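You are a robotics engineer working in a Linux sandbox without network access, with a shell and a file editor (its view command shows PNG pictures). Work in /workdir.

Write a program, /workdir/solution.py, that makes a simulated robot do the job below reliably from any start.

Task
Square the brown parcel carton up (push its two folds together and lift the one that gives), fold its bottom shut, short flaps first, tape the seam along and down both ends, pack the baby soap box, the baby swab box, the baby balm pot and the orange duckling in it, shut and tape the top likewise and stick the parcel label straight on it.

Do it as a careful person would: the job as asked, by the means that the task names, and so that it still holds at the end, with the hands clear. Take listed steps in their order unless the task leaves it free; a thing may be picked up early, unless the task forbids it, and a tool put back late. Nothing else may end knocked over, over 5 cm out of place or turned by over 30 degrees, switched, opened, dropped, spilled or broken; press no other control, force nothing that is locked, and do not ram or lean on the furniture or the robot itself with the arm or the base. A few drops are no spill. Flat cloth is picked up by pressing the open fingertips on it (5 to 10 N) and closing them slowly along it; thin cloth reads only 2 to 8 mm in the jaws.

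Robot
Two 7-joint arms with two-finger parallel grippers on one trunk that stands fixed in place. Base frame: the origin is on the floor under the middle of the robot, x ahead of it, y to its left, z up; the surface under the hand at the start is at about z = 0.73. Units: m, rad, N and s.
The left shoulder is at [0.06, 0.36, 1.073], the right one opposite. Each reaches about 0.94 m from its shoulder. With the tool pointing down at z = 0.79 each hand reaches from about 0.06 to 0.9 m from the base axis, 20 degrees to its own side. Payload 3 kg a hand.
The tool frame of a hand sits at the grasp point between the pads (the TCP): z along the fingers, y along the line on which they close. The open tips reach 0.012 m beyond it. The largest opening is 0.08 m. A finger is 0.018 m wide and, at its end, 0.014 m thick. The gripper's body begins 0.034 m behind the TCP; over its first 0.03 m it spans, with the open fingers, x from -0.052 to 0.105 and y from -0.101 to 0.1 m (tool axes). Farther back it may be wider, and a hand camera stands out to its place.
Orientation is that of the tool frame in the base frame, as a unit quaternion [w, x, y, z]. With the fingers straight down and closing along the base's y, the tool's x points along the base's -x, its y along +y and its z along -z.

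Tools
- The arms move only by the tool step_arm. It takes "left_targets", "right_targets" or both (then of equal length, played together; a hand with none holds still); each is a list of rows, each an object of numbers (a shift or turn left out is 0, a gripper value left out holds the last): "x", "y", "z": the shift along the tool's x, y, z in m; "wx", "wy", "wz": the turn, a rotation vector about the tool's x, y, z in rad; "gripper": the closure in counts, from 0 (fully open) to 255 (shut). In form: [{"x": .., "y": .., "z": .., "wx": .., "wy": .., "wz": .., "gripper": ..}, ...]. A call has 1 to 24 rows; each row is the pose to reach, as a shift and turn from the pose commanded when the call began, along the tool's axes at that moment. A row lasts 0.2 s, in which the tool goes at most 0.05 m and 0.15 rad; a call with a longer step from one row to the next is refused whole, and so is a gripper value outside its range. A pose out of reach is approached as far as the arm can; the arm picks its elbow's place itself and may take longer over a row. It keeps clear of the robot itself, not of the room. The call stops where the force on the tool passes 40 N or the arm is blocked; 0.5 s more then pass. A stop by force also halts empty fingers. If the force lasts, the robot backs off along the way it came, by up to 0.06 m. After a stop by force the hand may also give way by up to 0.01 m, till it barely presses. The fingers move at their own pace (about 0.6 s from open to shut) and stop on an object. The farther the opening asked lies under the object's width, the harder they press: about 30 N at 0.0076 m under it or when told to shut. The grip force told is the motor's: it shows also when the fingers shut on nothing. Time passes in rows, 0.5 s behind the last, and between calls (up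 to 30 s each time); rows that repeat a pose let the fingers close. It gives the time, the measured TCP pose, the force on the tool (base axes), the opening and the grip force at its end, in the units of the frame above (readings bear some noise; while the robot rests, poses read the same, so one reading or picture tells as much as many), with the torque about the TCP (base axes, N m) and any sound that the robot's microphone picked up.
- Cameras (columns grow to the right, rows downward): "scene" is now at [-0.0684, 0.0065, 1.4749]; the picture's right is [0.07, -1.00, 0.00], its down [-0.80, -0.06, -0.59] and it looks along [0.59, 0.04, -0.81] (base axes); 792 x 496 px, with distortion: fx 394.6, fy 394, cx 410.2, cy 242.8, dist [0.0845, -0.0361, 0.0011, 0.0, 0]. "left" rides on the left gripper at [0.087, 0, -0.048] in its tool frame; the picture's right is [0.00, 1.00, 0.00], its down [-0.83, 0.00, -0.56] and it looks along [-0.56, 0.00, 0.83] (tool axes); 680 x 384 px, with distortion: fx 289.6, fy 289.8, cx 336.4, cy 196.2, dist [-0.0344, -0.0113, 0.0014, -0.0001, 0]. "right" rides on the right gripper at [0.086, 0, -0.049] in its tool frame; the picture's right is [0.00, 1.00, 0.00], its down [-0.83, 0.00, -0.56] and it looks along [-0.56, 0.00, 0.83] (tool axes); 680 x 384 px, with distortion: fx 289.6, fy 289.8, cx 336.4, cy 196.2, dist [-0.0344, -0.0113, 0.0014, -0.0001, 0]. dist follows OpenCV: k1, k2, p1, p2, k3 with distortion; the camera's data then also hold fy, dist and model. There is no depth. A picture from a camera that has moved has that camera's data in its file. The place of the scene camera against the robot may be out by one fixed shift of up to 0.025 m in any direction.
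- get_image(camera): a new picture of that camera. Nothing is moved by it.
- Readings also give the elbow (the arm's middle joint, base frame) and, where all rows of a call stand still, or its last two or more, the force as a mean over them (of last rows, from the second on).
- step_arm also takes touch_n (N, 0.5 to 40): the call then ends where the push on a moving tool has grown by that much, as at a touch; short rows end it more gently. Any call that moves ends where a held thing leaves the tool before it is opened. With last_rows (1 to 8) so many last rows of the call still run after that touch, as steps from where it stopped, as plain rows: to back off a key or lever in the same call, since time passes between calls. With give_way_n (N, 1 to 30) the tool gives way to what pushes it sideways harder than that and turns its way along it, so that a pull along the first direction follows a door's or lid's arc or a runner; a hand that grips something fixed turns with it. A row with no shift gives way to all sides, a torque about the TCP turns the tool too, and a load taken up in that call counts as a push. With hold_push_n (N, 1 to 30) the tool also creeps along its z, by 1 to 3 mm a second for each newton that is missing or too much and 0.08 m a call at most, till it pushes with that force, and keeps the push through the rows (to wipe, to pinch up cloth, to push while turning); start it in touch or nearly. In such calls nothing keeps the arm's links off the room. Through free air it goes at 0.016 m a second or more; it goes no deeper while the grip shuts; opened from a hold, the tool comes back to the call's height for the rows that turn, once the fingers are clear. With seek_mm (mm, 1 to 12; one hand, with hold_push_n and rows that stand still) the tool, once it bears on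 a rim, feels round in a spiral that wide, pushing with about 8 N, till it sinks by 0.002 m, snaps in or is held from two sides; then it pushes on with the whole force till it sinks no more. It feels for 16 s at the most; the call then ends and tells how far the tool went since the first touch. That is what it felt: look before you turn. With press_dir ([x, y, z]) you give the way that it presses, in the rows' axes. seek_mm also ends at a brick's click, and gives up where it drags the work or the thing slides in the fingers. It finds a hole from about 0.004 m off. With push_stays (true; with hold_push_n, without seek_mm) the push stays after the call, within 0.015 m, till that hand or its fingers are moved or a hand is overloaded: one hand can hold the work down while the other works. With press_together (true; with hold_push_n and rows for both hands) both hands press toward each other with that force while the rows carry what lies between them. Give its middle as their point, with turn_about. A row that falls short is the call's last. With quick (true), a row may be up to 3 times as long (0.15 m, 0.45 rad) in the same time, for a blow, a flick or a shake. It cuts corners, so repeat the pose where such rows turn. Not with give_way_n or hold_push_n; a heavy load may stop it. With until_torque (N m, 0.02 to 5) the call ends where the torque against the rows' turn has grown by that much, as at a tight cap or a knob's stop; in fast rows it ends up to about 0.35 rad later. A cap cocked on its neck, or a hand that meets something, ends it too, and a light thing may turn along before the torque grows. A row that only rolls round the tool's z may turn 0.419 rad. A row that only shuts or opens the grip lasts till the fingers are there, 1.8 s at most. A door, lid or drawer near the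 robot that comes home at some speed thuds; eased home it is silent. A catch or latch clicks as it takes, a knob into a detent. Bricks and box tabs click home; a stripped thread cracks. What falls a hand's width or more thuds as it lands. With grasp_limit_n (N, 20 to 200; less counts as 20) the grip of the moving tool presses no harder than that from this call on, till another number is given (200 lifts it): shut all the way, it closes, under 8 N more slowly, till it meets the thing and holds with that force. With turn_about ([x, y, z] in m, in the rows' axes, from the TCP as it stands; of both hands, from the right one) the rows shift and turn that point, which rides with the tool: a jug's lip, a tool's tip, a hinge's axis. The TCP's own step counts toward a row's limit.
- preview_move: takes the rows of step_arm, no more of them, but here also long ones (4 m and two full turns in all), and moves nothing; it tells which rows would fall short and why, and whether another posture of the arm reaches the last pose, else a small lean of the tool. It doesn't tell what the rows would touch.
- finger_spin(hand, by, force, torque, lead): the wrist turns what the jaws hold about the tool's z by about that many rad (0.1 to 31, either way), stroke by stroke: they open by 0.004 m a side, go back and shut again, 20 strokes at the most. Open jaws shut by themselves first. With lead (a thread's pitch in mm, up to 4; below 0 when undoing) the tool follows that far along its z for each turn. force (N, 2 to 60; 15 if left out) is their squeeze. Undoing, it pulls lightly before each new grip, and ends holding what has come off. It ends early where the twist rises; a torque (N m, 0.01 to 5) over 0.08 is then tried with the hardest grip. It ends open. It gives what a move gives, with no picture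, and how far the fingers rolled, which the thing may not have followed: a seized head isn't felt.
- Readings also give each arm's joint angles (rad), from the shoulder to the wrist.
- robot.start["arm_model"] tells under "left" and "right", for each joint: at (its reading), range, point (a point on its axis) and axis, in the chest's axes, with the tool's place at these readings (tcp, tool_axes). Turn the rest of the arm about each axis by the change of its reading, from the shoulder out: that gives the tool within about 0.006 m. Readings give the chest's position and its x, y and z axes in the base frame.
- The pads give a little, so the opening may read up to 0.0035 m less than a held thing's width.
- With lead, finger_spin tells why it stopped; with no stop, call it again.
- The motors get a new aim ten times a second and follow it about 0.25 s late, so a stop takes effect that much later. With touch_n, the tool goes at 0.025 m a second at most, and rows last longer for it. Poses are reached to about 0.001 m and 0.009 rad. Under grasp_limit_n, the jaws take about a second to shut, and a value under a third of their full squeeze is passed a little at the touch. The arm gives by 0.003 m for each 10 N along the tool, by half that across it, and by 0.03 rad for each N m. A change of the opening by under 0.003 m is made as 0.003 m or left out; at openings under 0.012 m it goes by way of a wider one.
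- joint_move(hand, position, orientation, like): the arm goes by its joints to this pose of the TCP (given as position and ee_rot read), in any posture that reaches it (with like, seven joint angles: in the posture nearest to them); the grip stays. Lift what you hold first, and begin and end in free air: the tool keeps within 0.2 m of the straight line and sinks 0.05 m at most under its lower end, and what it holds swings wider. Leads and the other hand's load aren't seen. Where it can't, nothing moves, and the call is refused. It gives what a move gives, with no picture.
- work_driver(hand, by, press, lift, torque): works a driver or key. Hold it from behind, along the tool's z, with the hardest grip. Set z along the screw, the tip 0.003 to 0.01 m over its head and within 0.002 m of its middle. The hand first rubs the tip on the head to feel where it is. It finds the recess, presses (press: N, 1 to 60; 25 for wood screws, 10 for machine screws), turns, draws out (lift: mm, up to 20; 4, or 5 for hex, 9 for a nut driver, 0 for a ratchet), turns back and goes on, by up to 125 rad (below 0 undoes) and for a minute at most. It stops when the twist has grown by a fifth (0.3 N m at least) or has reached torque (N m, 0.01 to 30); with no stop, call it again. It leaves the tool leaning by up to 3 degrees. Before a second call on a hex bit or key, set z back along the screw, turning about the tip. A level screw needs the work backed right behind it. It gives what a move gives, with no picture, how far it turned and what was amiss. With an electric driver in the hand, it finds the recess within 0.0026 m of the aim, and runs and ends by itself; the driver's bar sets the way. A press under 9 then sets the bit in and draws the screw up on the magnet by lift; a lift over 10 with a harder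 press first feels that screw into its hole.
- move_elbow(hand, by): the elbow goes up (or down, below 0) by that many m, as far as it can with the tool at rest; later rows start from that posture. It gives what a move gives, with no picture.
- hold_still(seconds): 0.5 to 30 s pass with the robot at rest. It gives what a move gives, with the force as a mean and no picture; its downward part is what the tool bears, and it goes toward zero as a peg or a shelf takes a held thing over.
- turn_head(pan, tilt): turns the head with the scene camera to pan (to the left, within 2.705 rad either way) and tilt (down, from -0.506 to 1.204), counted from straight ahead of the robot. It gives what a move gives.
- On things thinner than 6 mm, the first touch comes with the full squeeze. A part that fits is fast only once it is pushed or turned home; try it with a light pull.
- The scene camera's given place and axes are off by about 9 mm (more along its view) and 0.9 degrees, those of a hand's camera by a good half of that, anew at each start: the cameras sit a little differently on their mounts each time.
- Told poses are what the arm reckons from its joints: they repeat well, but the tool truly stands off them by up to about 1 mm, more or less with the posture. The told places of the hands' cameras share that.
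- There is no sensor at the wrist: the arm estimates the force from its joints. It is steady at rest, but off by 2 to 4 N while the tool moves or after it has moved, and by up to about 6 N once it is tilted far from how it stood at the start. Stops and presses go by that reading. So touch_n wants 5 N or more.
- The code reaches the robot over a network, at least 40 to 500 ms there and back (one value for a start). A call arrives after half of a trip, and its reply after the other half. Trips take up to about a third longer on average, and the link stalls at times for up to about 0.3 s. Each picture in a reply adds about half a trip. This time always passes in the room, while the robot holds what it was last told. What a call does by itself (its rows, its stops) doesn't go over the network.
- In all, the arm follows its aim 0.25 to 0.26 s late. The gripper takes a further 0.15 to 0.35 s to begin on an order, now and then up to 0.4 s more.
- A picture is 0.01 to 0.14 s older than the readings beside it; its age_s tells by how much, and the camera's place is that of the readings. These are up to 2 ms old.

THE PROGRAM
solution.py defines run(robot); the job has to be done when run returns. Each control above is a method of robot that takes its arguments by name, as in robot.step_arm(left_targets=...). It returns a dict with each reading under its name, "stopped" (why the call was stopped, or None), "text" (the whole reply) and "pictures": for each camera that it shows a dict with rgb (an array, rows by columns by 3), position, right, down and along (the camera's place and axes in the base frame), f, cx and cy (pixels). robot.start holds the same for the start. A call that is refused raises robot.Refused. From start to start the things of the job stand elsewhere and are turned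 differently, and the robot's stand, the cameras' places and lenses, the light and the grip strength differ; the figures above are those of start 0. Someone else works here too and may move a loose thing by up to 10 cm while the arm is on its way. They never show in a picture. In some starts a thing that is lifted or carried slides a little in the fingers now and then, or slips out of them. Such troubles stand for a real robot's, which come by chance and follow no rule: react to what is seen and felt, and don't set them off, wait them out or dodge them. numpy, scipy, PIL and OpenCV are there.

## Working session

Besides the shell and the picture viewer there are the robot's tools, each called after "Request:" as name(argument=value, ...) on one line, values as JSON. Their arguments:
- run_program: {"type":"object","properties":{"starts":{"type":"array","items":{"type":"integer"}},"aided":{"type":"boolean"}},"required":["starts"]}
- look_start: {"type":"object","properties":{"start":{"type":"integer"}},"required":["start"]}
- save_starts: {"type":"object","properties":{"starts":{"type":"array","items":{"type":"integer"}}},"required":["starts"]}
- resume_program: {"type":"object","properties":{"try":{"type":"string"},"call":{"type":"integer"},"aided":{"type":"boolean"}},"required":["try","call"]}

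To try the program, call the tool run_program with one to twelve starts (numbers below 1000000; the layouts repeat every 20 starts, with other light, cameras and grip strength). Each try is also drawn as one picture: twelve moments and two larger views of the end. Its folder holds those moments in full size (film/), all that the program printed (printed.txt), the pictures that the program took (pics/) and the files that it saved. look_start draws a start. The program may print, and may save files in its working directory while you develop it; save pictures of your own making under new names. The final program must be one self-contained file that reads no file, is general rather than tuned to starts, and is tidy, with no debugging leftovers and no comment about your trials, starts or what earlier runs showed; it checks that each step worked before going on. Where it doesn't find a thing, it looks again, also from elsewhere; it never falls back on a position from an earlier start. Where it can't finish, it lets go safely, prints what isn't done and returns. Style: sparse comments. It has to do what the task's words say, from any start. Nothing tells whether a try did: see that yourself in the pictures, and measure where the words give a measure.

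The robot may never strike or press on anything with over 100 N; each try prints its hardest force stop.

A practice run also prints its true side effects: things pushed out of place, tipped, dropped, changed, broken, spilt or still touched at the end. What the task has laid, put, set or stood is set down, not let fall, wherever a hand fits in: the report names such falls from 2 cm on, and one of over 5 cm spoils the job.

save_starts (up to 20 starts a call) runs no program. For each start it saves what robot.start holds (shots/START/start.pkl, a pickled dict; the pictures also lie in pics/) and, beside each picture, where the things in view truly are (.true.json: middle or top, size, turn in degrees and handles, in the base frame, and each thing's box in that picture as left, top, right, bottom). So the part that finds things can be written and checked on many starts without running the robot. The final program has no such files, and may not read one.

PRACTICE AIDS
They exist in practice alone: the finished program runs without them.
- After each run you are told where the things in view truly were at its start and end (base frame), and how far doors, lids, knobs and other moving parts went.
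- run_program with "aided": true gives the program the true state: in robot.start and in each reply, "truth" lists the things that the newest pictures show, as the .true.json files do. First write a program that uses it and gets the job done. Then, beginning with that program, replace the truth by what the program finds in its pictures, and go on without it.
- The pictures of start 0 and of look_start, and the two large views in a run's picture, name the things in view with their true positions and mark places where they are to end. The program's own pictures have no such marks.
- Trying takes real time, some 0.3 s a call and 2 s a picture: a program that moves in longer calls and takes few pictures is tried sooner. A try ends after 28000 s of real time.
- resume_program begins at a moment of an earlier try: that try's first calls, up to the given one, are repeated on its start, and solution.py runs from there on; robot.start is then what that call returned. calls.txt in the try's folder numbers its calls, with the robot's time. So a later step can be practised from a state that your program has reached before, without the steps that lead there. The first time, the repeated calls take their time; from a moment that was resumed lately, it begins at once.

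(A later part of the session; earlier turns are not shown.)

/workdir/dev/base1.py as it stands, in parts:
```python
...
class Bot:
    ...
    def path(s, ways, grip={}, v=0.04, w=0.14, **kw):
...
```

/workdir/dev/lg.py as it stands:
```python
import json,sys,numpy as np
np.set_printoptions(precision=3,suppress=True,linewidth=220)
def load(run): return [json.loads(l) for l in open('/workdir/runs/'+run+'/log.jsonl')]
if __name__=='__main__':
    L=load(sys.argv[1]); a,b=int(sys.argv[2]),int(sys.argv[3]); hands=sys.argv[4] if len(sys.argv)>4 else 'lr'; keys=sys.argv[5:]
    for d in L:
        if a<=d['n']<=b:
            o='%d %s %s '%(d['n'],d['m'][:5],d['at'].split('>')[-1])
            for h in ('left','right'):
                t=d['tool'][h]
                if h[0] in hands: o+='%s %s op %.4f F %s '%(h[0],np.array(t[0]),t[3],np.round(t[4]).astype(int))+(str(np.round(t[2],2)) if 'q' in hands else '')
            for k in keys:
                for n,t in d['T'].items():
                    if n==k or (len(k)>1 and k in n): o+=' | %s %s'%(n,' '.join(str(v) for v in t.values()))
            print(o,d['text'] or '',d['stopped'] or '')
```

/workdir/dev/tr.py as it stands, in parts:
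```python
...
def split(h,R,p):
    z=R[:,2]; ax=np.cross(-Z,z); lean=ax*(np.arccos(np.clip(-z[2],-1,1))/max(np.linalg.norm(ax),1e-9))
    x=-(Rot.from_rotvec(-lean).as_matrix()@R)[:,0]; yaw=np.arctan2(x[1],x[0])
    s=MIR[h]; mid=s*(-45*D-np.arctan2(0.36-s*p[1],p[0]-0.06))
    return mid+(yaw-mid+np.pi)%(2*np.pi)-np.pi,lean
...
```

Request:
run_program(starts=[41,49,58,45,55,42,57,53], aided=true)

```text
start 41: the program ran to its end; ended at 1356 s after 659 calls; force stops 0; side effects: none; picture: runs/079_start41/film.png
truly, at the start (base frame, m): brown parcel carton middle [0.42, -0.332, 0.732], turned -24.0 degrees; baby soap box middle [0.4, 0.111, 0.754], turned -51.0 degrees; brown parcel carton inside top [0.4, -0.378, 0.808], turned -24.0 degrees; baby swab box middle [0.413, -0.027, 0.759], turned -41.0 degrees; baby balm pot middle [0.337, 0.049, 0.758], turned -135.0 degrees; orange duckling middle [0.475, 0.035, 0.761], turned 155.0 degrees; parcel label middle [0.617, 0.084, 0.805], turned -96.0 degrees; blue tape gun middle [0.422, -0.579, 0.759], turned -1.0 degrees; brown parcel carton back bottom flap middle [0.52, -0.479, 0.741], turned to 0.0 degrees (shut 90.0, open 0.0); brown parcel carton front bottom flap middle [0.382, -0.418, 0.732], turned to 0.0 degrees (shut 90.0, open 0.0); brown parcel carton left bottom flap middle [0.357, -0.402, 0.738], turned to 0.0 degrees (shut 90.0, open 0.0); brown parcel carton back wall middle [0.558, -0.393, 0.741], turned to 178.0 degrees (shut 90.0, open 0.0); brown parcel carton left wall middle [0.393, -0.32, 0.738], turned to 2.0 degrees (shut 90.0, open 0.0); gift board middle [0.408, 0.042, 0.734], turned -135.0 degrees; brown parcel carton back top flap middle [0.595, -0.307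, 0.741], turned to 0.0 degrees (shut 90.0, open 0.0); brown parcel carton front top flap middle [0.458, -0.246, 0.732], turned to 0.0 degrees (shut 90.0, open 0.0)
truly, at the end (base frame, m): brown parcel carton middle [0.526, -0.244, 0.787], turned -90.0 degrees; baby soap box middle [0.423, -0.247, 0.749], turned 0.0 degrees; baby swab box middle [0.495, -0.248, 0.758], turned 90.0 degrees; baby balm pot middle [0.424, -0.247, 0.785], turned -143.0 degrees; orange duckling middle [0.489, -0.248, 0.802], turned -16.0 degrees; parcel label middle [0.617, 0.084, 0.805], turned -96.0 degrees; brown parcel carton right top flap middle [0.447, -0.318, 0.853], turned to 68.3 degrees (shut 90.0, open 0.0); brown parcel carton left top flap middle [0.451, -0.175, 0.854], turned to 67.7 degrees (shut 90.0, open 0.0); brown parcel carton right wall middle [0.448, -0.353, 0.787], turned to 87.4 degrees (shut 90.0, open 0.0); brown parcel carton left wall middle [0.45, -0.14, 0.787], turned to 87.4 degrees (shut 90.0, open 0.0); gift board middle [0.408, 0.042, 0.734], turned -135.0 degrees; brown parcel carton back top flap middle [0.346, -0.249, 0.871], turned to -43.2 degrees (shut 90.0, open 0.0); brown parcel carton front top flap middle [0.552, -0.244, 0.871], turned to -42.1 degrees (shut 90.0, open 0.0); brown parcel carton right bottom flap middle [0.447, -0.315, 0.735], turned to 89.7 degrees (shut 90.0, open 0.0); label feeder middle [0.642, 0.081, 0.767], turned -96.0 degrees; brown parcel carton left bottom flap middle [0.451, -0.178, 0.735], turned to 89.7 degrees (shut 90.0, open 0.0)
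truly, parts that move: brown parcel carton back bottom flap turns from 90 (shut) to 0 (open) degrees: 0 at the start, -15.1 to 90.3 on the way, 90 at the end; brown parcel carton front bottom flap turns from 90 (shut) to 0 (open) degrees: 0 at the start, -0.2 to 90.3 on the way, 90 at the end; brown parcel carton left bottom flap turns from 90 (shut) to 0 (open) degrees: 0 at the start, 0 to 111.8 on the way, 89.7 at the end; brown parcel carton back wall turns from 90 (shut) to 0 (open) degrees: 178 at the start, 45 to 178 on the way, 92.6 at the end; brown parcel carton left wall turns from 90 (shut) to 0 (open) degrees: 2 at the start, 2 to 135 on the way, 87.4 at the end; brown parcel carton back top flap turns from 90 (shut) to 0 (open) degrees: 0 at the start, -79.8 to 2 on the way, -43.2 at the end; brown parcel carton front top flap turns from 90 (shut) to 0 (open) degrees: 0 at the start, -78.3 to 2.1 on the way, -42.1 at the end; brown parcel carton left top flap turns from 90 (shut) to 0 (open) degrees: 0 at the start, -80.4 to 113.4 on the way, 67.7 at the end
Not done: fold the top shut call 659

start 49: the program ran to its end; ended at 804 s after 391 calls; force stops 1, the hardest at 40 N; side effects: pc balm is still touched; picture: runs/079_start49/film.png
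truly, at the start (base frame, m): brown parcel carton middle [0.401, -0.064, 0.732], turned -32.0 degrees; baby soap box middle [0.336, 0.271, 0.754], turned 4.0 degrees; brown parcel carton inside top [0.375, -0.106, 0.808], turned -32.0 degrees; baby swab box middle [0.457, 0.202, 0.759], turned 14.0 degrees; baby balm pot middle [0.351, 0.184, 0.758], turned -80.0 degrees; orange duckling middle [0.442, 0.288, 0.761], turned -150.0 degrees; parcel label middle [0.589, 0.231, 0.805], turned -87.0 degrees; label feeder middle [0.615, 0.233, 0.767], turned -87.0 degrees; gift board middle [0.398, 0.237, 0.734], turned -80.0 degrees; parcel leaflet middle [0.85, -0.068, 0.863], turned -81.0 degrees; brown parcel carton back wall middle [0.529, -0.142, 0.741], turned to 178.0 degrees (shut 90.0, open 0.0); brown parcel carton back top flap middle [0.578, -0.062, 0.741], turned to 0.0 degrees (shut 90.0, open 0.0); brown parcel carton back bottom flap middle [0.48, -0.222, 0.741], turned to 0.0 degrees (shut 90.0, open 0.0); brown parcel carton left top flap middle [0.422, 0.029, 0.738], turned to 0.0 degrees (shut 90.0, open 0.0); brown parcel carton front top flap middle [0.45, 0.016, 0.732], turned to 0.0 degrees (shut 90.0, open 0.0); blue tape gun middle [0.447, -0.416, 0.759], turned 10.0 degrees
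truly, at the end (base frame, m): brown parcel carton middle [0.543, -0.162, 0.787], turned -92.0 degrees; baby soap box middle [0.356, 0.247, 0.754], turned 4.0 degrees; baby swab box middle [0.457, 0.202, 0.759], turned 14.0 degrees; baby balm pot middle [0.351, 0.184, 0.758], turned -81.0 degrees; orange duckling middle [0.442, 0.288, 0.761], turned -150.0 degrees; parcel label middle [0.589, 0.231, 0.805], turned -87.0 degrees; gift board middle [0.398, 0.237, 0.734], turned -80.0 degrees; label feeder middle [0.615, 0.233, 0.767], turned -87.0 degrees; brown parcel carton left top flap middle [0.47, -0.027, 0.867], turned to -44.5 degrees (shut 90.0, open 0.0); brown parcel carton left wall middle [0.469, -0.054, 0.788], turned to 88.6 degrees (shut 90.0, open 0.0); brown parcel carton left bottom flap middle [0.468, -0.092, 0.737], turned to 89.7 degrees (shut 90.0, open 0.0); blue tape gun middle [0.508, -0.61, 0.759], turned -1.0 degrees; brown parcel carton back wall middle [0.389, -0.16, 0.79], turned to 91.4 degrees (shut 90.0, open 0.0); brown parcel carton back top flap middle [0.364, -0.159, 0.874], turned to -42.8 degrees (shut 90.0, open 0.0); brown parcel carton right top flap middle [0.464, -0.295, 0.867], turned to -44.7 degrees (shut 90.0, open 0.0); brown parcel carton back bottom flap middle [0.426, -0.161, 0.733], turned to 89.2 degrees (shut 90.0, open 0.0)
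truly, parts that move: brown parcel carton back wall turns from 90 (shut) to 0 (open) degrees: 178 at the start, 45 to 178 on the way, 91.4 at the end; brown parcel carton back top flap turns from 90 (shut) to 0 (open) degrees: 0 at the start, -79.2 to 2.1 on the way, -42.8 at the end; brown parcel carton back bottom flap turns from 90 (shut) to 0 (open) degrees: 0 at the start, -24.5 to 90.3 on the way, 89.2 at the end; brown parcel carton left top flap turns from 90 (shut) to 0 (open) degrees: 0 at the start, -81.9 to 0 on the way, -44.5 at the end; brown parcel carton front top flap turns from 90 (shut) to 0 (open) degrees: 0 at the start, -83 to 2.7 on the way, -45 at the end; brown parcel carton front bottom flap turns from 90 (shut) to 0 (open) degrees: 0 at the start, -0.6 to 90.3 on the way, 90.1 at the end; brown parcel carton left bottom flap turns from 90 (shut) to 0 (open) degrees: 0 at the start, 0 to 114.6 on the way, 89.7 at the end; brown parcel carton left wall turns from 90 (shut) to 0 (open) degrees: 2 at the start, 2 to 135 on the way, 88.6 at the end
While trying to square the carton up: stopped in row 5 (left hand): the force on the tool passed its limit at 40 N (the readings are from after the stop); the commanded pose is now the measured one
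    at 86 step:1464 square:873 break_open:909 move:175
While trying to pack the baby soap box: the fingers met something at the baby soap box
    at 372 step:1464 <lambda>:781 pack:1259
While trying to pack the baby soap box: the fingers met something at the baby soap box
    at 388 step:1464 <lambda>:781 pack:1259

start 58: the program ran to its end; ended at 1343 s after 647 calls; force stops 0; side effects: none; picture: runs/079_start58/film.png
truly, at the start (base frame, m): brown parcel carton middle [0.43, -0.16, 0.732], turned -18.0 degrees; baby soap box middle [0.495, 0.124, 0.754], turned -175.0 degrees; brown parcel carton inside top [0.415, -0.207, 0.808], turned -18.0 degrees; baby swab box middle [0.373, 0.189, 0.759], turned -165.0 degrees; baby balm pot middle [0.478, 0.21, 0.758], turned 101.0 degrees; orange duckling middle [0.39, 0.103, 0.761], turned 31.0 degrees; parcel label middle [0.631, 0.279, 0.805], turned -118.0 degrees; label feeder middle [0.654, 0.266, 0.767], turned -118.0 degrees; brown parcel carton left bottom flap middle [0.374, -0.236, 0.738], turned to 0.0 degrees (shut 90.0, open 0.0); brown parcel carton back bottom flap middle [0.543, -0.296, 0.741], turned to 0.0 degrees (shut 90.0, open 0.0); brown parcel carton front bottom flap middle [0.401, -0.249, 0.732], turned to 0.0 degrees (shut 90.0, open 0.0); blue tape gun middle [0.455, -0.414, 0.759], turned -7.0 degrees; brown parcel carton left wall middle [0.402, -0.151, 0.738], turned to 2.0 degrees (shut 90.0, open 0.0); brown parcel carton back wall middle [0.573, -0.207, 0.741], turned to 178.0 degrees (shut 90.0, open 0.0); gift board middle [0.433, 0.155, 0.734], turned 101.0 degrees; brown parcel carton left top flap middle [0.43, -0.065, 0.738], turned to 0.0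 degrees (shut 90.0, open 0.0)
truly, at the end (base frame, m): brown parcel carton middle [0.539, -0.16, 0.787], turned -91.0 degrees; baby soap box middle [0.431, -0.159, 0.749], turned -176.0 degrees; baby swab box middle [0.506, -0.158, 0.758], turned 89.0 degrees; baby balm pot middle [0.437, -0.159, 0.785], turned 88.0 degrees; orange duckling middle [0.502, -0.158, 0.802], turned -180.0 degrees; parcel label middle [0.631, 0.279, 0.805], turned -118.0 degrees; brown parcel carton right top flap middle [0.461, -0.231, 0.853], turned to 68.8 degrees (shut 90.0, open 0.0); brown parcel carton left top flap middle [0.463, -0.088, 0.853], turned to 68.6 degrees (shut 90.0, open 0.0); brown parcel carton right wall middle [0.461, -0.267, 0.787], turned to 89.6 degrees (shut 90.0, open 0.0); brown parcel carton left wall middle [0.463, -0.053, 0.787], turned to 89.6 degrees (shut 90.0, open 0.0); gift board middle [0.433, 0.155, 0.734], turned 101.0 degrees; brown parcel carton back top flap middle [0.359, -0.159, 0.871], turned to -43.3 degrees (shut 90.0, open 0.0); brown parcel carton front top flap middle [0.565, -0.161, 0.871], turned to -43.3 degrees (shut 90.0, open 0.0); brown parcel carton right bottom flap middle [0.461, -0.228, 0.735], turned to 89.7 degrees (shut 90.0, open 0.0); brown parcel carton left bottom flap middle [0.463, -0.091, 0.735], turned to 89.7 degrees (shut 90.0, open 0.0); blue tape gun middle [0.508, -0.61, 0.759], turned 0.0 degrees
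truly, parts that move: brown parcel carton left bottom flap turns from 90 (shut) to 0 (open) degrees: 0 at the start, 0 to 113.7 on the way, 89.7 at the end; brown parcel carton back bottom flap turns from 90 (shut) to 0 (open) degrees: 0 at the start, -24.1 to 90.3 on the way, 90 at the end; brown parcel carton front bottom flap turns from 90 (shut) to 0 (open) degrees: 0 at the start, -0.9 to 90.3 on the way, 90 at the end; brown parcel carton left wall turns from 90 (shut) to 0 (open) degrees: 2 at the start, 2 to 135 on the way, 89.6 at the end; brown parcel carton back wall turns from 90 (shut) to 0 (open) degrees: 178 at the start, 45 to 178 on the way, 90.4 at the end; brown parcel carton left top flap turns from 90 (shut) to 0 (open) degrees: 0 at the start, -80.8 to 115.2 on the way, 68.6 at the end; brown parcel carton back top flap turns from 90 (shut) to 0 (open) degrees: 0 at the start, -80 to 2.1 on the way, -43.3 at the end; brown parcel carton front top flap turns from 90 (shut) to 0 (open) degrees: 0 at the start, -80.2 to 3.4 on the way, -43.3 at the end
Not done: fold the top shut call 647

start 45: the program ran to its end; ended at 1029 s after 476 calls; force stops 0; side effects: pc duck was dropped, not set down; picture: runs/079_start45/film.png
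truly, at the start (base frame, m): brown parcel carton middle [0.363, -0.131, 0.732], turned 0.0 degrees; baby soap box middle [0.385, 0.268, 0.754], turned -38.0 degrees; brown parcel carton inside top [0.363, -0.18, 0.808], turned 0.0 degrees; baby swab box middle [0.43, 0.137, 0.759], turned -28.0 degrees; baby balm pot middle [0.339, 0.194, 0.758], turned -122.0 degrees; orange duckling middle [0.476, 0.212, 0.761], turned 168.0 degrees; parcel label middle [0.613, 0.176, 0.805], turned -76.0 degrees; label feeder middle [0.638, 0.182, 0.767], turned -76.0 degrees; brown parcel carton back bottom flap middle [0.513, -0.225, 0.741], turned to 0.0 degrees (shut 90.0, open 0.0); blue tape gun middle [0.435, -0.472, 0.759], turned -11.0 degrees; gift board middle [0.409, 0.203, 0.734], turned -122.0 degrees; brown parcel carton back wall middle [0.513, -0.131, 0.741], turned to 178.0 degrees (shut 90.0, open 0.0); parcel leaflet middle [0.872, -0.144, 0.863], turned -83.0 degrees; brown parcel carton front bottom flap middle [0.363, -0.224, 0.732], turned to 0.0 degrees (shut 90.0, open 0.0); brown parcel carton right top flap middle [0.544, -0.041, 0.734], turned to -0.0 degrees (shut 90.0, open 0.0); brown parcel carton back top flap middle [0.513, -0.037, 0.741], turned to 0.0 degrees (shut 90.0, open 0.0)
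truly, at the end (base frame, m): brown parcel carton middle [0.54, -0.171, 0.787], turned -93.0 degrees; baby soap box middle [0.433, -0.169, 0.75], turned -6.0 degrees; brown parcel carton inside top [0.464, -0.167, 0.738], turned -93.0 degrees; baby swab box middle [0.508, -0.172, 0.758], turned -93.0 degrees; baby balm pot middle [0.438, -0.17, 0.786], turned -125.0 degrees; orange duckling middle [0.488, 0.249, 0.751], turned 123.0 degrees; parcel label middle [0.613, 0.176, 0.805], turned -76.0 degrees; brown parcel carton left top flap middle [0.469, -0.037, 0.867], turned to -43.6 degrees (shut 90.0, open 0.0); brown parcel carton left wall middle [0.469, -0.064, 0.787], turned to 87.4 degrees (shut 90.0, open 0.0); brown parcel carton front top flap middle [0.567, -0.173, 0.871], turned to -43.7 degrees (shut 90.0, open 0.0); brown parcel carton back top flap middle [0.36, -0.168, 0.871], turned to -43.8 degrees (shut 90.0, open 0.0); brown parcel carton left bottom flap middle [0.469, -0.102, 0.735], turned to 89.8 degrees (shut 90.0, open 0.0); brown parcel carton back wall middle [0.387, -0.17, 0.787], turned to 92.6 degrees (shut 90.0, open 0.0); brown parcel carton front bottom flap middle [0.502, -0.169, 0.732], turned to 90.1 degrees (shut 90.0, open 0.0); brown parcel carton back bottom flap middle [0.425, -0.172, 0.732], turned to 90.1 degrees (shut 90.0, open 0.0); brown parcel carton right top flap middle [0.458, -0.304, 0.867], turned to -44.0 degrees (shut 90.0, open 0.0)
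truly, parts that move: brown parcel carton back bottom flap turns from 90 (shut) to 0 (open) degrees: 0 at the start, -24.6 to 90.3 on the way, 90.1 at the end; brown parcel carton back wall turns from 90 (shut) to 0 (open) degrees: 178 at the start, 45 to 178 on the way, 92.6 at the end; brown parcel carton front bottom flap turns from 90 (shut) to 0 (open) degrees: 0 at the start, 0 to 90.3 on the way, 90.1 at the end; brown parcel carton right top flap turns from 90 (shut) to 0 (open) degrees: -0 at the start, -80.5 to 2.3 on the way, -44 at the end; brown parcel carton back top flap turns from 90 (shut) to 0 (open) degrees: 0 at the start, -80.1 to 2 on the way, -43.8 at the end; brown parcel carton left bottom flap turns from 90 (shut) to 0 (open) degrees: 0 at the start, 0 to 113.3 on the way, 89.8 at the end; brown parcel carton left wall turns from 90 (shut) to 0 (open) degrees: 2 at the start, 2 to 135 on the way, 87.4 at the end; brown parcel carton front top flap turns from 90 (shut) to 0 (open) degrees: 0 at the start, -79.9 to 2.4 on the way, -43.7 at the end
While trying to pack the orange duckling: the fingers met something at the orange duckling
    at 431 step:1464 <lambda>:781 pack:1259
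While trying to pack the orange duckling: stopped in row 2 (left hand): the held thing left the tool; the commanded pose is now the measured one
    at 449 step:1464 <lambda>:781 pack:1268 carry:200 rise:196 move:175
  ! 473 pack:1268 ['heard: thud']
While trying to pack the orange duckling: stopped in row 15 (left hand): the held thing left the tool; the commanded pose is now the measured one
    at 473 step:1464 <lambda>:781 pack:1268 carry:204 move:175

start 55: the program ran to its end; ended at 247 s after 168 calls; force stops 1, the hardest at 43 N; side effects: none; picture: runs/079_start55/film.png
truly, at the start (base frame, m): brown parcel carton middle [0.494, -0.199, 0.732], turned -15.0 degrees; baby soap box middle [0.432, 0.116, 0.754], turned 23.0 degrees; brown parcel carton inside top [0.481, -0.247, 0.808], turned -15.0 degrees; baby swab box middle [0.568, 0.09, 0.759], turned 33.0 degrees; baby balm pot middle [0.474, 0.039, 0.758], turned -61.0 degrees; orange duckling middle [0.525, 0.167, 0.761], turned -131.0 degrees; parcel label middle [0.747, 0.16, 0.805], turned -65.0 degrees; gift board middle [0.501, 0.105, 0.734], turned -61.0 degrees; brown parcel carton left bottom flap middle [0.441, -0.278, 0.738], turned to 0.0 degrees (shut 90.0, open 0.0); brown parcel carton front bottom flap middle [0.469, -0.29, 0.732], turned to 0.0 degrees (shut 90.0, open 0.0); brown parcel carton left wall middle [0.465, -0.191, 0.738], turned to 2.0 degrees (shut 90.0, open 0.0); brown parcel carton left top flap middle [0.489, -0.104, 0.738], turned to 0.0 degrees (shut 90.0, open 0.0); brown parcel carton front top flap middle [0.519, -0.109, 0.732], turned to 0.0 degrees (shut 90.0, open 0.0); brown parcel carton back bottom flap middle [0.614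, -0.329, 0.741], turned to 0.0 degrees (shut 90.0, open 0.0); blue tape gun middle [0.565, -0.462, 0.759], turned -15.0 degrees; brown parcel carton back wall middle [0.639, -0.239, 0.741], turned to 178.0 degrees (shut 90.0, open 0.0)
truly, at the end (base frame, m): brown parcel carton middle [0.495, -0.092, 0.767], turned -15.0 degrees; baby soap box middle [0.432, 0.116, 0.754], turned 23.0 degrees; brown parcel carton inside top [0.507, -0.146, 0.839], turned -15.0 degrees; baby swab box middle [0.568, 0.09, 0.759], turned 33.0 degrees; baby balm pot middle [0.474, 0.039, 0.758], turned -61.0 degrees; orange duckling middle [0.525, 0.167, 0.761], turned -131.0 degrees; parcel label middle [0.747, 0.16, 0.805], turned -65.0 degrees; brown parcel carton left wall middle [0.473, -0.085, 0.809], turned to 21.4 degrees (shut 90.0, open 0.0); brown parcel carton left top flap middle [0.496, 0.001, 0.809], turned to -1.1 degrees (shut 90.0, open 0.0); brown parcel carton left bottom flap middle [0.449, -0.172, 0.809], turned to -1.2 degrees (shut 90.0, open 0.0); brown parcel carton front top flap middle [0.52, -0.001, 0.768], turned to 1.3 degrees (shut 90.0, open 0.0); brown parcel carton back wall middle [0.641, -0.131, 0.775], turned to 158.6 degrees (shut 90.0, open 0.0); brown parcel carton front bottom flap middle [0.471, -0.182, 0.768], turned to 1.1 degrees (shut 90.0, open 0.0); brown parcel carton back top flap middle [0.666, -0.041, 0.776], turned to -0.7 degrees (shut 90.0, open 0.0); brown parcel carton back bottom flap middle [0.616, -0.222, 0.775], turned to 0.6 degrees (shut 90.0, open 0.0); brown parcel carton right wall middle [0.664, -0.137, 0.734], turned to 21.4 degrees (shut 90.0, open 0.0)
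truly, parts that move: brown parcel carton left bottom flap turns from 90 (shut) to 0 (open) degrees: 0 at the start, -1.2 to 0 on the way, -1.2 at the end; brown parcel carton front bottom flap turns from 90 (shut) to 0 (open) degrees: 0 at the start, 0 to 1.1 on the way, 1.1 at the end; brown parcel carton left wall turns from 90 (shut) to 0 (open) degrees: 2 at the start, 2 to 39.1 on the way, 21.4 at the end; brown parcel carton left top flap turns from 90 (shut) to 0 (open) degrees: 0 at the start, -1.1 to 0 on the way, -1.1 at the end; brown parcel carton front top flap turns from 90 (shut) to 0 (open) degrees: 0 at the start, 0 to 1.3 on the way, 1.3 at the end; brown parcel carton back bottom flap turns from 90 (shut) to 0 (open) degrees: 0 at the start, 0 to 0.6 on the way, 0.6 at the end; brown parcel carton back wall turns from 90 (shut) to 0 (open) degrees: 178 at the start, 140.9 to 178 on the way, 158.6 at the end; brown parcel carton back top flap turns from 90 (shut) to 0 (open) degrees: 0 at the start, -0.7 to 0.6 on the way, -0.7 at the end
While trying to square the carton up: stopped in row 14 (right hand): the force on the tool passed its limit at 43 N (the readings are from after the stop); the commanded pose is now the measured one
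    at 88 step:1464 square:873 break_open:911 move:175
While trying to square the carton up: the carton is not to be found
    at 127 step:1464 square:864 find2:1435 find:689
While trying to square the carton up: the carton is not to be found
    at 165 step:1464 square:864 find2:1435 find:689

start 42: the program ran to its end; ended at 1515 s after 672 calls; force stops 0; side effects: none; picture: runs/079_start42/film.png
truly, at the start (base frame, m): brown parcel carton middle [0.546, -0.271, 0.732], turned 28.0 degrees; baby soap box middle [0.502, 0.198, 0.754], turned 25.0 degrees; brown parcel carton inside top [0.57, -0.315, 0.808], turned 28.0 degrees; baby swab box middle [0.639, 0.177, 0.759], turned 35.0 degrees; baby balm pot middle [0.547, 0.122, 0.758], turned -59.0 degrees; orange duckling middle [0.594, 0.253, 0.761], turned -129.0 degrees; parcel label middle [0.81, 0.045, 0.805], turned -84.0 degrees; brown parcel carton left bottom flap middle [0.562, -0.365, 0.738], turned to 0.0 degrees (shut 90.0, open 0.0); brown parcel carton front bottom flap middle [0.591, -0.354, 0.732], turned to 0.0 degrees (shut 90.0, open 0.0); brown parcel carton left wall middle [0.52, -0.285, 0.738], turned to 2.0 degrees (shut 90.0, open 0.0); gift board middle [0.571, 0.189, 0.734], turned -59.0 degrees; blue tape gun middle [0.586, -0.584, 0.759], turned -1.0 degrees; brown parcel carton left top flap middle [0.477, -0.206, 0.738], turned to 0.0 degrees (shut 90.0, open 0.0); brown parcel carton front top flap middle [0.502, -0.189, 0.732], turned to 0.0 degrees (shut 90.0, open 0.0); brown parcel carton back bottom flap middle [0.723, -0.283, 0.741], turned to 0.0 degrees (shut 90.0, open 0.0); brown parcel carton back top flap middle [0.634, -0.118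, 0.741], turned to 0.0 degrees (shut 90.0, open 0.0)
truly, at the end (base frame, m): brown parcel carton middle [0.464, -0.232, 0.787], turned 162.0 degrees; parcel label middle [0.497, -0.132, 0.846], turned -108.0 degrees; blue tape gun middle [0.583, -0.583, 0.759], turned -1.0 degrees
truly, parts that move: brown parcel carton left bottom flap turns from 90 (shut) to 0 (open) degrees: 0 at the start, 0 to 113 on the way, 89.7 at the end; brown parcel carton front bottom flap turns from 90 (shut) to 0 (open) degrees: 0 at the start, 0 to 90.3 on the way, 89.8 at the end; brown parcel carton left wall turns from 90 (shut) to 0 (open) degrees: 2 at the start, 2 to 135 on the way, 87.6 at the end; brown parcel carton left top flap turns from 90 (shut) to 0 (open) degrees: 0 at the start, -81.3 to 112.2 on the way, 89.7 at the end; brown parcel carton front top flap turns from 90 (shut) to 0 (open) degrees: 0 at the start, -81.5 to 90.3 on the way, 89 at the end; brown parcel carton back bottom flap turns from 90 (shut) to 0 (open) degrees: 0 at the start, -23.8 to 90.3 on the way, 90 at the end; brown parcel carton back top flap turns from 90 (shut) to 0 (open) degrees: 0 at the start, -78.6 to 90.3 on the way, 89.7 at the end; brown parcel carton back wall turns from 90 (shut) to 0 (open) degrees: 178 at the start, 45 to 178 on the way, 92.4 at the end
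  ! 442 pack:1270 ['the left forearm leant on something, up to 4 N']
done 14 call 672 t=1515

start 57: the program ran to its end; ended at 1349 s after 676 calls; force stops 0; side effects: none; picture: runs/079_start57/film.png
truly, at the start (base frame, m): brown parcel carton middle [0.496, -0.028, 0.732], turned -39.0 degrees; baby soap box middle [0.393, 0.289, 0.754], turned -1.0 degrees; brown parcel carton inside top [0.465, -0.067, 0.808], turned -39.0 degrees; baby swab box middle [0.506, 0.209, 0.759], turned 9.0 degrees; baby balm pot middle [0.4, 0.201, 0.758], turned -85.0 degrees; orange duckling middle [0.499, 0.297, 0.761], turned -155.0 degrees; parcel label middle [0.715, 0.323, 0.805], turned -54.0 degrees; brown parcel carton back wall middle [0.613, -0.122, 0.741], turned to 178.0 degrees (shut 90.0, open 0.0); brown parcel carton back bottom flap middle [0.554, -0.195, 0.741], turned to 0.0 degrees (shut 90.0, open 0.0); blue tape gun middle [0.578, -0.358, 0.759], turned 3.0 degrees; gift board middle [0.451, 0.25, 0.734], turned -85.0 degrees; brown parcel carton back top flap middle [0.672, -0.048, 0.741], turned to 0.0 degrees (shut 90.0, open 0.0); parcel leaflet middle [0.903, -0.002, 0.863], turned -99.0 degrees; brown parcel carton front bottom flap middle [0.437, -0.101, 0.732], turned to 0.0 degrees (shut 90.0, open 0.0); label feeder middle [0.736, 0.338, 0.767], turned -54.0 degrees; brown parcel carton left wall middle [0.473, -0.009, 0.738], turned to 2.0 degrees (shut 90.0, open 0.0)
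truly, at the end (base frame, m): brown parcel carton middle [0.448, -0.217, 0.787], turned 164.0 degrees; parcel label middle [0.483, -0.116, 0.845], turned -107.0 degrees
truly, parts that move: brown parcel carton back wall turns from 90 (shut) to 0 (open) degrees: 178 at the start, 45 to 178 on the way, 91 at the end; brown parcel carton back bottom flap turns from 90 (shut) to 0 (open) degrees: 0 at the start, -24.6 to 90.3 on the way, 90 at the end; brown parcel carton back top flap turns from 90 (shut) to 0 (open) degrees: 0 at the start, -80.1 to 90.3 on the way, 90.1 at the end; brown parcel carton front bottom flap turns from 90 (shut) to 0 (open) degrees: 0 at the start, 0 to 90.3 on the way, 90 at the end; brown parcel carton left wall turns from 90 (shut) to 0 (open) degrees: 2 at the start, 2 to 135 on the way, 89 at the end; brown parcel carton left top flap turns from 90 (shut) to 0 (open) degrees: 0 at the start, -80.4 to 110.5 on the way, 89.8 at the end; brown parcel carton left bottom flap turns from 90 (shut) to 0 (open) degrees: 0 at the start, 0 to 112.7 on the way, 89.7 at the end; brown parcel carton right bottom flap turns from 90 (shut) to 0 (open) degrees: -0 at the start, -0.1 to 115.2 on the way, 89.7 at the end
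done 14 call 676 t=1349

start 53: the program ran to its end; ended at 1549 s after 691 calls; force stops 1, the hardest at 40 N; side effects: none; picture: runs/079_start53/film.png
truly, at the start (base frame, m): brown parcel carton middle [0.405, -0.237, 0.732], turned 31.0 degrees; baby soap box middle [0.452, 0.323, 0.754], turned -102.0 degrees; brown parcel carton inside top [0.431, -0.28, 0.808], turned 31.0 degrees; baby swab box middle [0.354, 0.225, 0.759], turned -92.0 degrees; baby balm pot middle [0.364, 0.331, 0.758], turned 174.0 degrees; orange duckling middle [0.441, 0.216, 0.761], turned 104.0 degrees; parcel label middle [0.588, 0.157, 0.805], turned -108.0 degrees; brown parcel carton back bottom flap middle [0.582, -0.242, 0.741], turned to 0.0 degrees (shut 90.0, open 0.0); label feeder middle [0.613, 0.149, 0.767], turned -108.0 degrees; brown parcel carton back wall middle [0.534, -0.161, 0.741], turned to 178.0 degrees (shut 90.0, open 0.0); parcel leaflet middle [0.864, -0.107, 0.863], turned -85.0 degrees; brown parcel carton front bottom flap middle [0.453, -0.318, 0.732], turned to 0.0 degrees (shut 90.0, open 0.0); brown parcel carton right top flap middle [0.514, -0.068, 0.734], turned to -0.0 degrees (shut 90.0, open 0.0); gift board middle [0.404, 0.272, 0.734], turned 174.0 degrees; brown parcel carton back top flap middle [0.486, -0.08, 0.741], turned to 0.0 degrees (shut 90.0, open 0.0); brown parcel carton left bottom flap middle [0.425, -0.33, 0.738], turned to 0.0 degrees (shut 90.0, open 0.0)
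truly, at the end (base frame, m): brown parcel carton middle [0.45, -0.232, 0.788], turned 164.0 degrees; parcel label middle [0.482, -0.13, 0.846], turned -107.0 degrees; blue tape gun middle [0.42, -0.468, 0.759], turned -13.0 degrees; gift board middle [0.404, 0.272, 0.734], turned 174.0 degrees
truly, parts that move: brown parcel carton back bottom flap turns from 90 (shut) to 0 (open) degrees: 0 at the start, -15.8 to 90.3 on the way, 89.7 at the end; brown parcel carton back wall turns from 90 (shut) to 0 (open) degrees: 178 at the start, 45 to 178 on the way, 91.7 at the end; brown parcel carton front bottom flap turns from 90 (shut) to 0 (open) degrees: 0 at the start, -0.6 to 90.3 on the way, 89.7 at the end; brown parcel carton right top flap turns from 90 (shut) to 0 (open) degrees: -0 at the start, -81.7 to 114 on the way, 89.8 at the end; brown parcel carton back top flap turns from 90 (shut) to 0 (open) degrees: 0 at the start, -77.7 to 90.3 on the way, 90.1 at the end; brown parcel carton left bottom flap turns from 90 (shut) to 0 (open) degrees: 0 at the start, 0 to 112.1 on the way, 89.7 at the end; brown parcel carton left wall turns from 90 (shut) to 0 (open) degrees: 2 at the start, 2 to 135 on the way, 88.3 at the end; brown parcel carton left top flap turns from 90 (shut) to 0 (open) degrees: 0 at the start, -81.8 to 113.4 on the way, 89.8 at the end
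While trying to fold the top shut: stopped in row 6 (left hand): the force on the tool passed its limit at 40 N (the readings are from after the stop); the commanded pose is now the measured one
    at 487 step:1464 shut:963 fold_longs:1023 move:175
done 14 call 691 t=1548
```

```bash
cd /workdir; grep -A8 '== 11' runs/079_start41/full.txt | head -12 | cut -c1-150; grep -A4 '== 11' runs/079_start58/full.txt | head -8| cut -c1-150; echo; python3 dev/lg.py 079_start49 80 87 lr c | grep -v get_i| cut -c1-150;  python3 dev/lg.py 079_start55 80 92 lr c | cut -c1-190; grep -E 'plan|find cart|confirm cart' runs/079_start55/full.txt runs/079_start49/full.txt | head -14 | cut -c1-220
```

```text
== 11 fold the top shut call 456 t=924
  462 find carton 0.449 -0.247 268 93 -45 -45 -43 -42 err -0 0 -1 -0 -2 -1 -0 -0 share 0.74
  468 confirm carton 0.449 -0.247 268 93 -45 -45 -43 -42 err -0 0 -1 -0 -2 -1 -0 -0
== 11 fold the top shut call 472 t=959
  479 find carton 0.452 -0.245 269 92 -8 63 -46 -40 err 3 1 0 -1 -70 0 -3 2 share 0.67
  485 confirm carton 0.452 -0.245 269 92 -8 63 -46 -40 err 3 1 0 -1 -70 0 -3 2
== 11 fold the top shut call 489 t=996
  496 find carton 0.452 -0.246 269 92 -7 63 -46 -40 err 3 0 0 -1 -73 -3 -3 2 share 0.67
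  502 confirm carton 0.452 -0.246 269 92 -7 63 -46 -40 err 3 0 0 -1 -73 -3 -3 2
== 11 fold the top shut call 506 t=1033
  513 find carton 0.452 -0.245 269 92 -6 63 -46 -40 err 2 1 0 -1 -73 -5 -3 2 share 0.68
  519 confirm carton 0.452 -0.245 269 92 -6 63 -46 -40 err 2 1 0 -1 -73 -5 -3 2
== 11 fold the top shut call 444 t=914
  450 find carton 0.461 -0.158 269 91 -43 -46 -42 -44 err -1 2 0 0 1 -2 1 -0 share 0.75
  456 confirm carton 0.461 -0.158 269 91 -43 -46 -42 -44 err -1 2 0 0 1 -2 1 -0
== 11 fold the top shut call 460 t=949
  467 find carton 0.462 -0.159 269 89 -9 62 -42 -44 err -1 1 0 -1 -72 -0 1 -0 share 0.72
  473 confirm carton 0.462 -0.159 269 89 -9 62 -42 -44 err -1 1 0 -1 -72 -0 1 -0
== 11 fold the top shut call 477 t=984
  484 find carton 0.462 -0.159 269 89 -8 62 -42 -43 err -1 1 0 -2 -75 -4 1 0 share 0.72

80 joint break_open:906 l [0.245 0.046 1.08 ] op 0.0611 F [1 0 0] r [ 0.665 -0.164  1.08 ] op 0.0799 F [3 0 4]  | c [0.386, -0.156, 0.732] -1.0 0  
81 step_ break_open:906 l [0.244 0.047 0.844] op 0.0000 F [0 0 0] r [ 0.665 -0.165  0.885] op 0.0000 F [ 2 -1  4]  | c [0.386, -0.156, 0.732] -1.0 0  
82 step_ break_open:907 l [ 0.255 -0.154  0.773] op 0.0000 F [1 0 0] r [ 0.664 -0.164  0.773] op 0.0000 F [2 0 4]  | c [0.386, -0.156, 0.732] -1.0 0  
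86 step_ break_open:909 l [ 0.256 -0.153  0.744] op 0.0069 F [-3  9 20] r [ 0.663 -0.164  0.743] op 0.0000 F [1 1 4]  | c [0.386, -0.156, 0.732] -1.0 
87 hold_ let_go:788 l [ 0.257 -0.154  0.744] op 0.0000 F [ 1  0 -1] r [ 0.663 -0.164  0.743] op 0.0000 F [0 1 4]  | c [0.386, -0.156, 0.732] -1.0 0  
80 joint break_open:906 l [0.295 0.017 1.08 ] op 0.0609 F [0 0 2] r [ 0.715 -0.189  1.08 ] op 0.0800 F [ 1  2 -2]  | c [0.434, -0.186, 0.732] 0.0 0  
81 step_ break_open:906 l [0.295 0.017 0.843] op 0.0000 F [0 0 1] r [ 0.715 -0.19   0.885] op 0.0000 F [0 1 0]  | c [0.434, -0.186, 0.732] 0.0 0  
82 step_ break_open:907 l [ 0.305 -0.182  0.773] op 0.0000 F [ 0 -1  0] r [ 0.714 -0.188  0.772] op 0.0000 F [2 0 0]  | c [0.434, -0.186, 0.732] 0.0 0  
83 get_i snap:649 l [ 0.305 -0.182  0.773] op 0.0000 F [ 0 -1  0] r [ 0.714 -0.188  0.772] op 0.0000 F [2 0 0]  | c [0.434, -0.186, 0.732] 0.0 0  
84 get_i snap:649 l [ 0.305 -0.182  0.773] op 0.0000 F [ 0 -1  0] r [ 0.714 -0.188  0.772] op 0.0000 F [2 0 0]  | c [0.434, -0.186, 0.732] 0.0 0  
85 get_i snap:649 l [ 0.305 -0.182  0.773] op 0.0000 F [ 0 -1  0] r [ 0.714 -0.188  0.772] op 0.0000 F [2 0 0]  | c [0.434, -0.186, 0.732] 0.0 0  
86 step_ break_open:909 l [ 0.318 -0.184  0.744] op 0.0000 F [ 0 -1  0] r [ 0.701 -0.189  0.743] op 0.0000 F [2 0 0]  | c [0.434, -0.186, 0.732] 0.0 0  
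87 step_ break_open:910 l [ 0.318 -0.185  0.742] op 0.0000 F [-25   0   2] r [ 0.695 -0.191  0.775] op 0.0000 F [29  0  0]  | c [0.433, -0.186, 0.739] -1.0 4  
88 step_ break_open:911 l [ 0.3   -0.184  0.734] op 0.0000 F [-8  0 -2] r [ 0.66  -0.19   0.853] op 0.0073 F [8 0 0]  | c [0.411, -0.186, 0.757] -1.0 19  stopped in row 14 (right hand): the 
89 hold_ let_go:788 l [ 0.3   -0.184  0.734] op 0.0000 F [-4  0  0] r [ 0.66  -0.19   0.853] op 0.0002 F [6 1 1]  | c [0.411, -0.187, 0.757] -2.0 19  
90 step_ let_go:800 l [ 0.3   -0.184  1.08 ] op 0.0000 F [-3  0  0] r [ 0.66  -0.19   1.078] op 0.0000 F [ 5  0 -3]  | c [0.411, -0.186, 1.04] -1.0 16  
91 joint let_go:801 l [0.42  0.501 1.12 ] op 0.0000 F [ 0 -2  1] r [ 0.659 -0.19   1.079] op 0.0000 F [2 1 0]  | c [0.495, -0.092, 0.767] -15.0 20  
92 joint let_go:801 l [0.42 0.5  1.12] op 0.0000 F [-1 -2  2] r [ 0.42 -0.62  1.12] op 0.0000 F [1 1 0]  | c [0.495, -0.092, 0.767] -15.0 20  
runs/079_start55/full.txt:  plan {'edge': 0.336, 'spot': [0.46, -0.185, 0.0], 'tape_spot': [0.479, -0.182, 0.0], 'flip_spot': [0.48, -0.235, 0.0], 'gun_home': [0.687, -0.547, -15.587], 'gun_park': [0.656, -0.685, 0.0]}
runs/079_start55/full.txt:  58 find carton 0.393 -0.170 -16 3 err 1 2 -1 1 share 0.86
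runs/079_start55/full.txt:  64 confirm carton 0.393 -0.170 -16 3 err 1 2 -1 1
runs/079_start55/full.txt:  77 find carton 0.330 -0.183 -1 2 err 1 3 -1 0 share 0.78
runs/079_start55/full.txt:  85 confirm carton 0.330 -0.183 -1 2 err 1 3 -1 0
runs/079_start49/full.txt:  plan {'edge': 0.236, 'spot': [0.46, -0.16, 0.0], 'tape_spot': [0.472, -0.168, 0.0], 'flip_spot': [0.48, -0.16, 0.0], 'gun_home': [0.595, -0.439, 10.653], 'gun_park': [0.65, -0.66, 0.0]}
runs/079_start49/full.txt:  58 find carton 0.312 -0.008 -32 5 err 0 0 -0 3 share 0.88
runs/079_start49/full.txt:  64 confirm carton 0.312 -0.008 -32 5 err 0 0 -0 3
runs/079_start49/full.txt:  77 find carton 0.280 -0.155 -1 4 err -1 -0 -0 2 share 0.81
runs/079_start49/full.txt:  85 confirm carton 0.280 -0.155 -1 4 err -1 -0 -0 2
runs/079_start49/full.txt:  97 find carton 0.281 -0.154 -2 3 err -0 -0 -1 1 share 0.83
runs/079_start49/full.txt:  105 confirm carton 0.281 -0.154 -2 3 err -0 -0 -1 1
runs/079_start49/full.txt:  120 find carton 0.281 -0.152 -2 23 err -1 0 0 1 share 0.85
runs/079_start49/full.txt:  125 confirm carton 0.281 -0.152 -2 23 err -1 0 0 1
```

```bash
cd /workdir; cat > dev/at.py <<'E'
"""at.py RUNGLOB FUNC [lines]: forces at the calls of a function over runs"""
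import sys,glob,json,numpy as np,os
np.set_printoptions(precision=3,suppress=True,linewidth=220)
for r in sorted(glob.glob('/workdir/runs/'+sys.argv[1])):
    if not os.path.exists(r+'/log.jsonl'): continue
    o=[]
    for l in open(r+'/log.jsonl'):
        d=json.loads(l); a=d['at'].split('>')[-1].split(':')
        if a[0]==sys.argv[2] and d['m']!='get_image' and (len(sys.argv)<4 or a[1] in sys.argv[3].split(',')):
            o.append(a[1][-2:]+':'+'/'.join('%d,%d,%d'%tuple(np.round(d['tool'][h][4])) for h in ('left','right') if len(sys.argv)<5 or h[0] in sys.argv[4])+('!' if d['stopped'] else '')+(' %s'%[[v.get('tilt'),v['centre'][2]] for k,v in d['T'].items() if k=='c'] if len(sys.argv)>5 else ''))
    print(r.split('/')[-1],*o)
E
python3 dev/at.py '079*' break_open 909,910,911 lr c;  python3 dev/lg.py 079_start55 86 88 x c 'c left wall' 'c back wall' | cut -c1-250; python3 dev/lg.py 079_start57 84 90 lr c 'c left wall'  | grep -v get_i| cut -c1-250
```

```text
079_start41 09:-2,-1,-2/0,0,-1 [[0, 0.732]] 10:-24,0,2/20,0,4 [[0, 0.732]] 11:-5,0,-3/3,0,2 [[0, 0.732]]
079_start42 09:-1,0,0/0,-3,0 [[0, 0.732]] 10:-25,0,1/24,-3,4 [[0, 0.732]] 11:-15,-1,-2/15,-3,20 [[1, 0.733]]
079_start45 09:0,1,0/0,1,-1 [[0, 0.732]] 10:-21,1,2/20,2,2 [[0, 0.732]] 11:-3,1,-3/4,0,1 [[0, 0.732]]
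079_start49 09:-3,9,20/1,1,4! [[0, 0.732]] 09:0,0,-3/2,0,4 [[0, 0.732]] 10:-23,0,2/23,-1,6 [[0, 0.732]] 11:-4,0,-1/6,-2,4 [[0, 0.732]]
079_start53 09:-2,0,2/0,1,-1 [[0, 0.732]] 10:-25,0,4/22,0,0 [[0, 0.732]] 11:-7,0,-1/6,0,5 [[1, 0.733]]
079_start55 09:0,-1,0/2,0,0 [[0, 0.732]] 10:-25,0,2/29,0,0 [[4, 0.739]] 11:-8,0,-2/8,0,0! [[19, 0.757]]
079_start57 09:-1,-1,0/0,-1,-2 [[0, 0.732]] 10:-25,0,2/25,-1,0 [[0, 0.732]] 11:-8,0,-2/6,-2,2 [[1, 0.733]]
079_start58 09:0,2,0/2,1,-1 [[0, 0.732]] 10:-25,4,4/22,1,3 [[0, 0.732]] 11:-4,2,0/5,0,2 [[0, 0.732]]
86 step_ break_open:909  | c [0.434, -0.186, 0.732] 0.0 0 | c left wall [0.404, -0.185, 0.738] 2.0 | c back wall [0.584, -0.187, 0.741] 178.0  
87 step_ break_open:910  | c [0.433, -0.186, 0.739] -1.0 4 | c left wall [0.402, -0.186, 0.743] 2.1 | c back wall [0.581, -0.188, 0.76] 177.9  
88 step_ break_open:911  | c [0.411, -0.186, 0.757] -1.0 19 | c left wall [0.38, -0.185, 0.754] 2.0 | c back wall [0.55, -0.189, 0.814] 178.0  stopped in row 14 (right hand): the force on the tool passed its limit at 43 N (the readings are from after
86 step_ break_open:909 l [ 0.316 -0.155  0.743] op 0.0000 F [-1 -1  0] r [ 0.699 -0.165  0.743] op 0.0000 F [ 0 -1 -2]  | c [0.431, -0.158, 0.732] -1.0 0 | c left wall [0.401, -0.157, 0.738] 2.0  
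87 step_ break_open:910 l [ 0.318 -0.157  0.743] op 0.0000 F [-25   0   2] r [ 0.692 -0.166  0.774] op 0.0000 F [25 -1  0]  | c [0.433, -0.159, 0.732] -1.0 0 | c left wall [0.4, -0.159, 0.754] 14.5  
88 step_ break_open:911 l [ 0.317 -0.155  0.743] op 0.0000 F [-8  0 -2] r [ 0.622 -0.163  0.858] op 0.0000 F [ 6 -2  2]  | c [0.435, -0.158, 0.733] -2.0 1 | c left wall [0.364, -0.156, 0.804] 62.9  
89 step_ break_open:912 l [ 0.293 -0.154  0.844] op 0.0000 F [ 1  0 -1] r [ 0.713 -0.165  0.885] op 0.0000 F [ 1 -4  0]  | c [0.434, -0.158, 0.732] -1.0 0 | c left wall [0.398, -0.158, 0.763] 21.5  
90 step_ break_open:914 l [0.293 0.046 0.844] op 0.0000 F [ 1 -1  1] r [ 0.713 -0.165  0.885] op 0.0000 F [-1  0 -1]  | c [0.434, -0.158, 0.732] -1.0 0 | c left wall [0.398, -0.158, 0.763] 21.5  
```

```bash
cd /workdir; cat > dev/x7.py <<'E'
import json,glob,numpy as np
from scipy.spatial.transform import Rotation as R
for r in sorted(glob.glob('/workdir/runs/079*')):
    o=[]
    for l in open(r+'/log.jsonl'):
        d=json.loads(l); a=d['at'].split('>')[-1].split(':')
        if a[0]=='break_open' and a[1] in('909','910'):
            for h in('left','right'):
                p,q=d['tool'][h][:2]; z=R.from_quat(q[1:]+q[:1]).as_matrix()[:,2]; o.append('%s x%.4f z%.4f lean %.1f'%(h[0],p[0],p[2],np.degrees(np.arcsin(z[0]))))
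            o.append('ang %s |'%d['T'].get('c left wall',{}).get('now'))
    print(r[-7:],*o)
E
python3 dev/x7.py; ls runs/079_start55/pics | sed -n 60,75p | tr '\n' ' '
```

```text
start41 l x0.2675 z0.7432 lean 5.0 r x0.6508 z0.7426 lean 0.1 ang 2.0 | l x0.2686 z0.7429 lean 4.4 r x0.6431 z0.7736 lean 1.1 ang 13.9 |
start42 l x0.3608 z0.7431 lean 5.0 r x0.7434 z0.7432 lean -0.2 ang 2.0 | l x0.3629 z0.7422 lean 4.4 r x0.7368 z0.7756 lean 1.1 ang 12.4 |
start45 l x0.2677 z0.7432 lean 5.0 r x0.6506 z0.7435 lean 0.2 ang 2.0 | l x0.2697 z0.7436 lean 4.5 r x0.6438 z0.7739 lean 1.1 ang 14.2 |
start49 l x0.2562 z0.7435 lean 5.0 r x0.6629 z0.7432 lean 0.2 ang 2.0 | l x0.2688 z0.7435 lean 5.2 r x0.6515 z0.7434 lean 0.2 ang 2.0 | l x0.2708 z0.7434 lean 4.5 r x0.6444 z0.7745 lean 1.4 ang 14.3 |
start53 l x0.2675 z0.7440 lean 5.0 r x0.6505 z0.7430 lean -0.2 ang 2.0 | l x0.2691 z0.7436 lean 4.4 r x0.6429 z0.7738 lean 1.3 ang 13.5 |
start55 l x0.3178 z0.7437 lean 5.0 r x0.7011 z0.7431 lean 0.0 ang 2.0 | l x0.3181 z0.7423 lean 4.4 r x0.6946 z0.7746 lean 1.5 ang 2.1 |
start57 l x0.3162 z0.7431 lean 5.2 r x0.6991 z0.7426 lean -0.1 ang 2.0 | l x0.3180 z0.7430 lean 4.4 r x0.6923 z0.7745 lean 1.0 ang 14.5 |
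start58 l x0.2700 z0.7436 lean 4.8 r x0.6526 z0.7433 lean -0.1 ang 2.0 | l x0.2724 z0.7433 lean 4.5 r x0.6460 z0.7741 lean 1.0 ang 14.1 |
103_scene.png 115_right.json 115_right.png 120_right.json 120_right.png 124_right.json 124_right.png 129_right.json 129_right.png 132_right.json 132_right.png 134_right.json 134_right.png 137_right.json 137_right.png 142_right.json 
```

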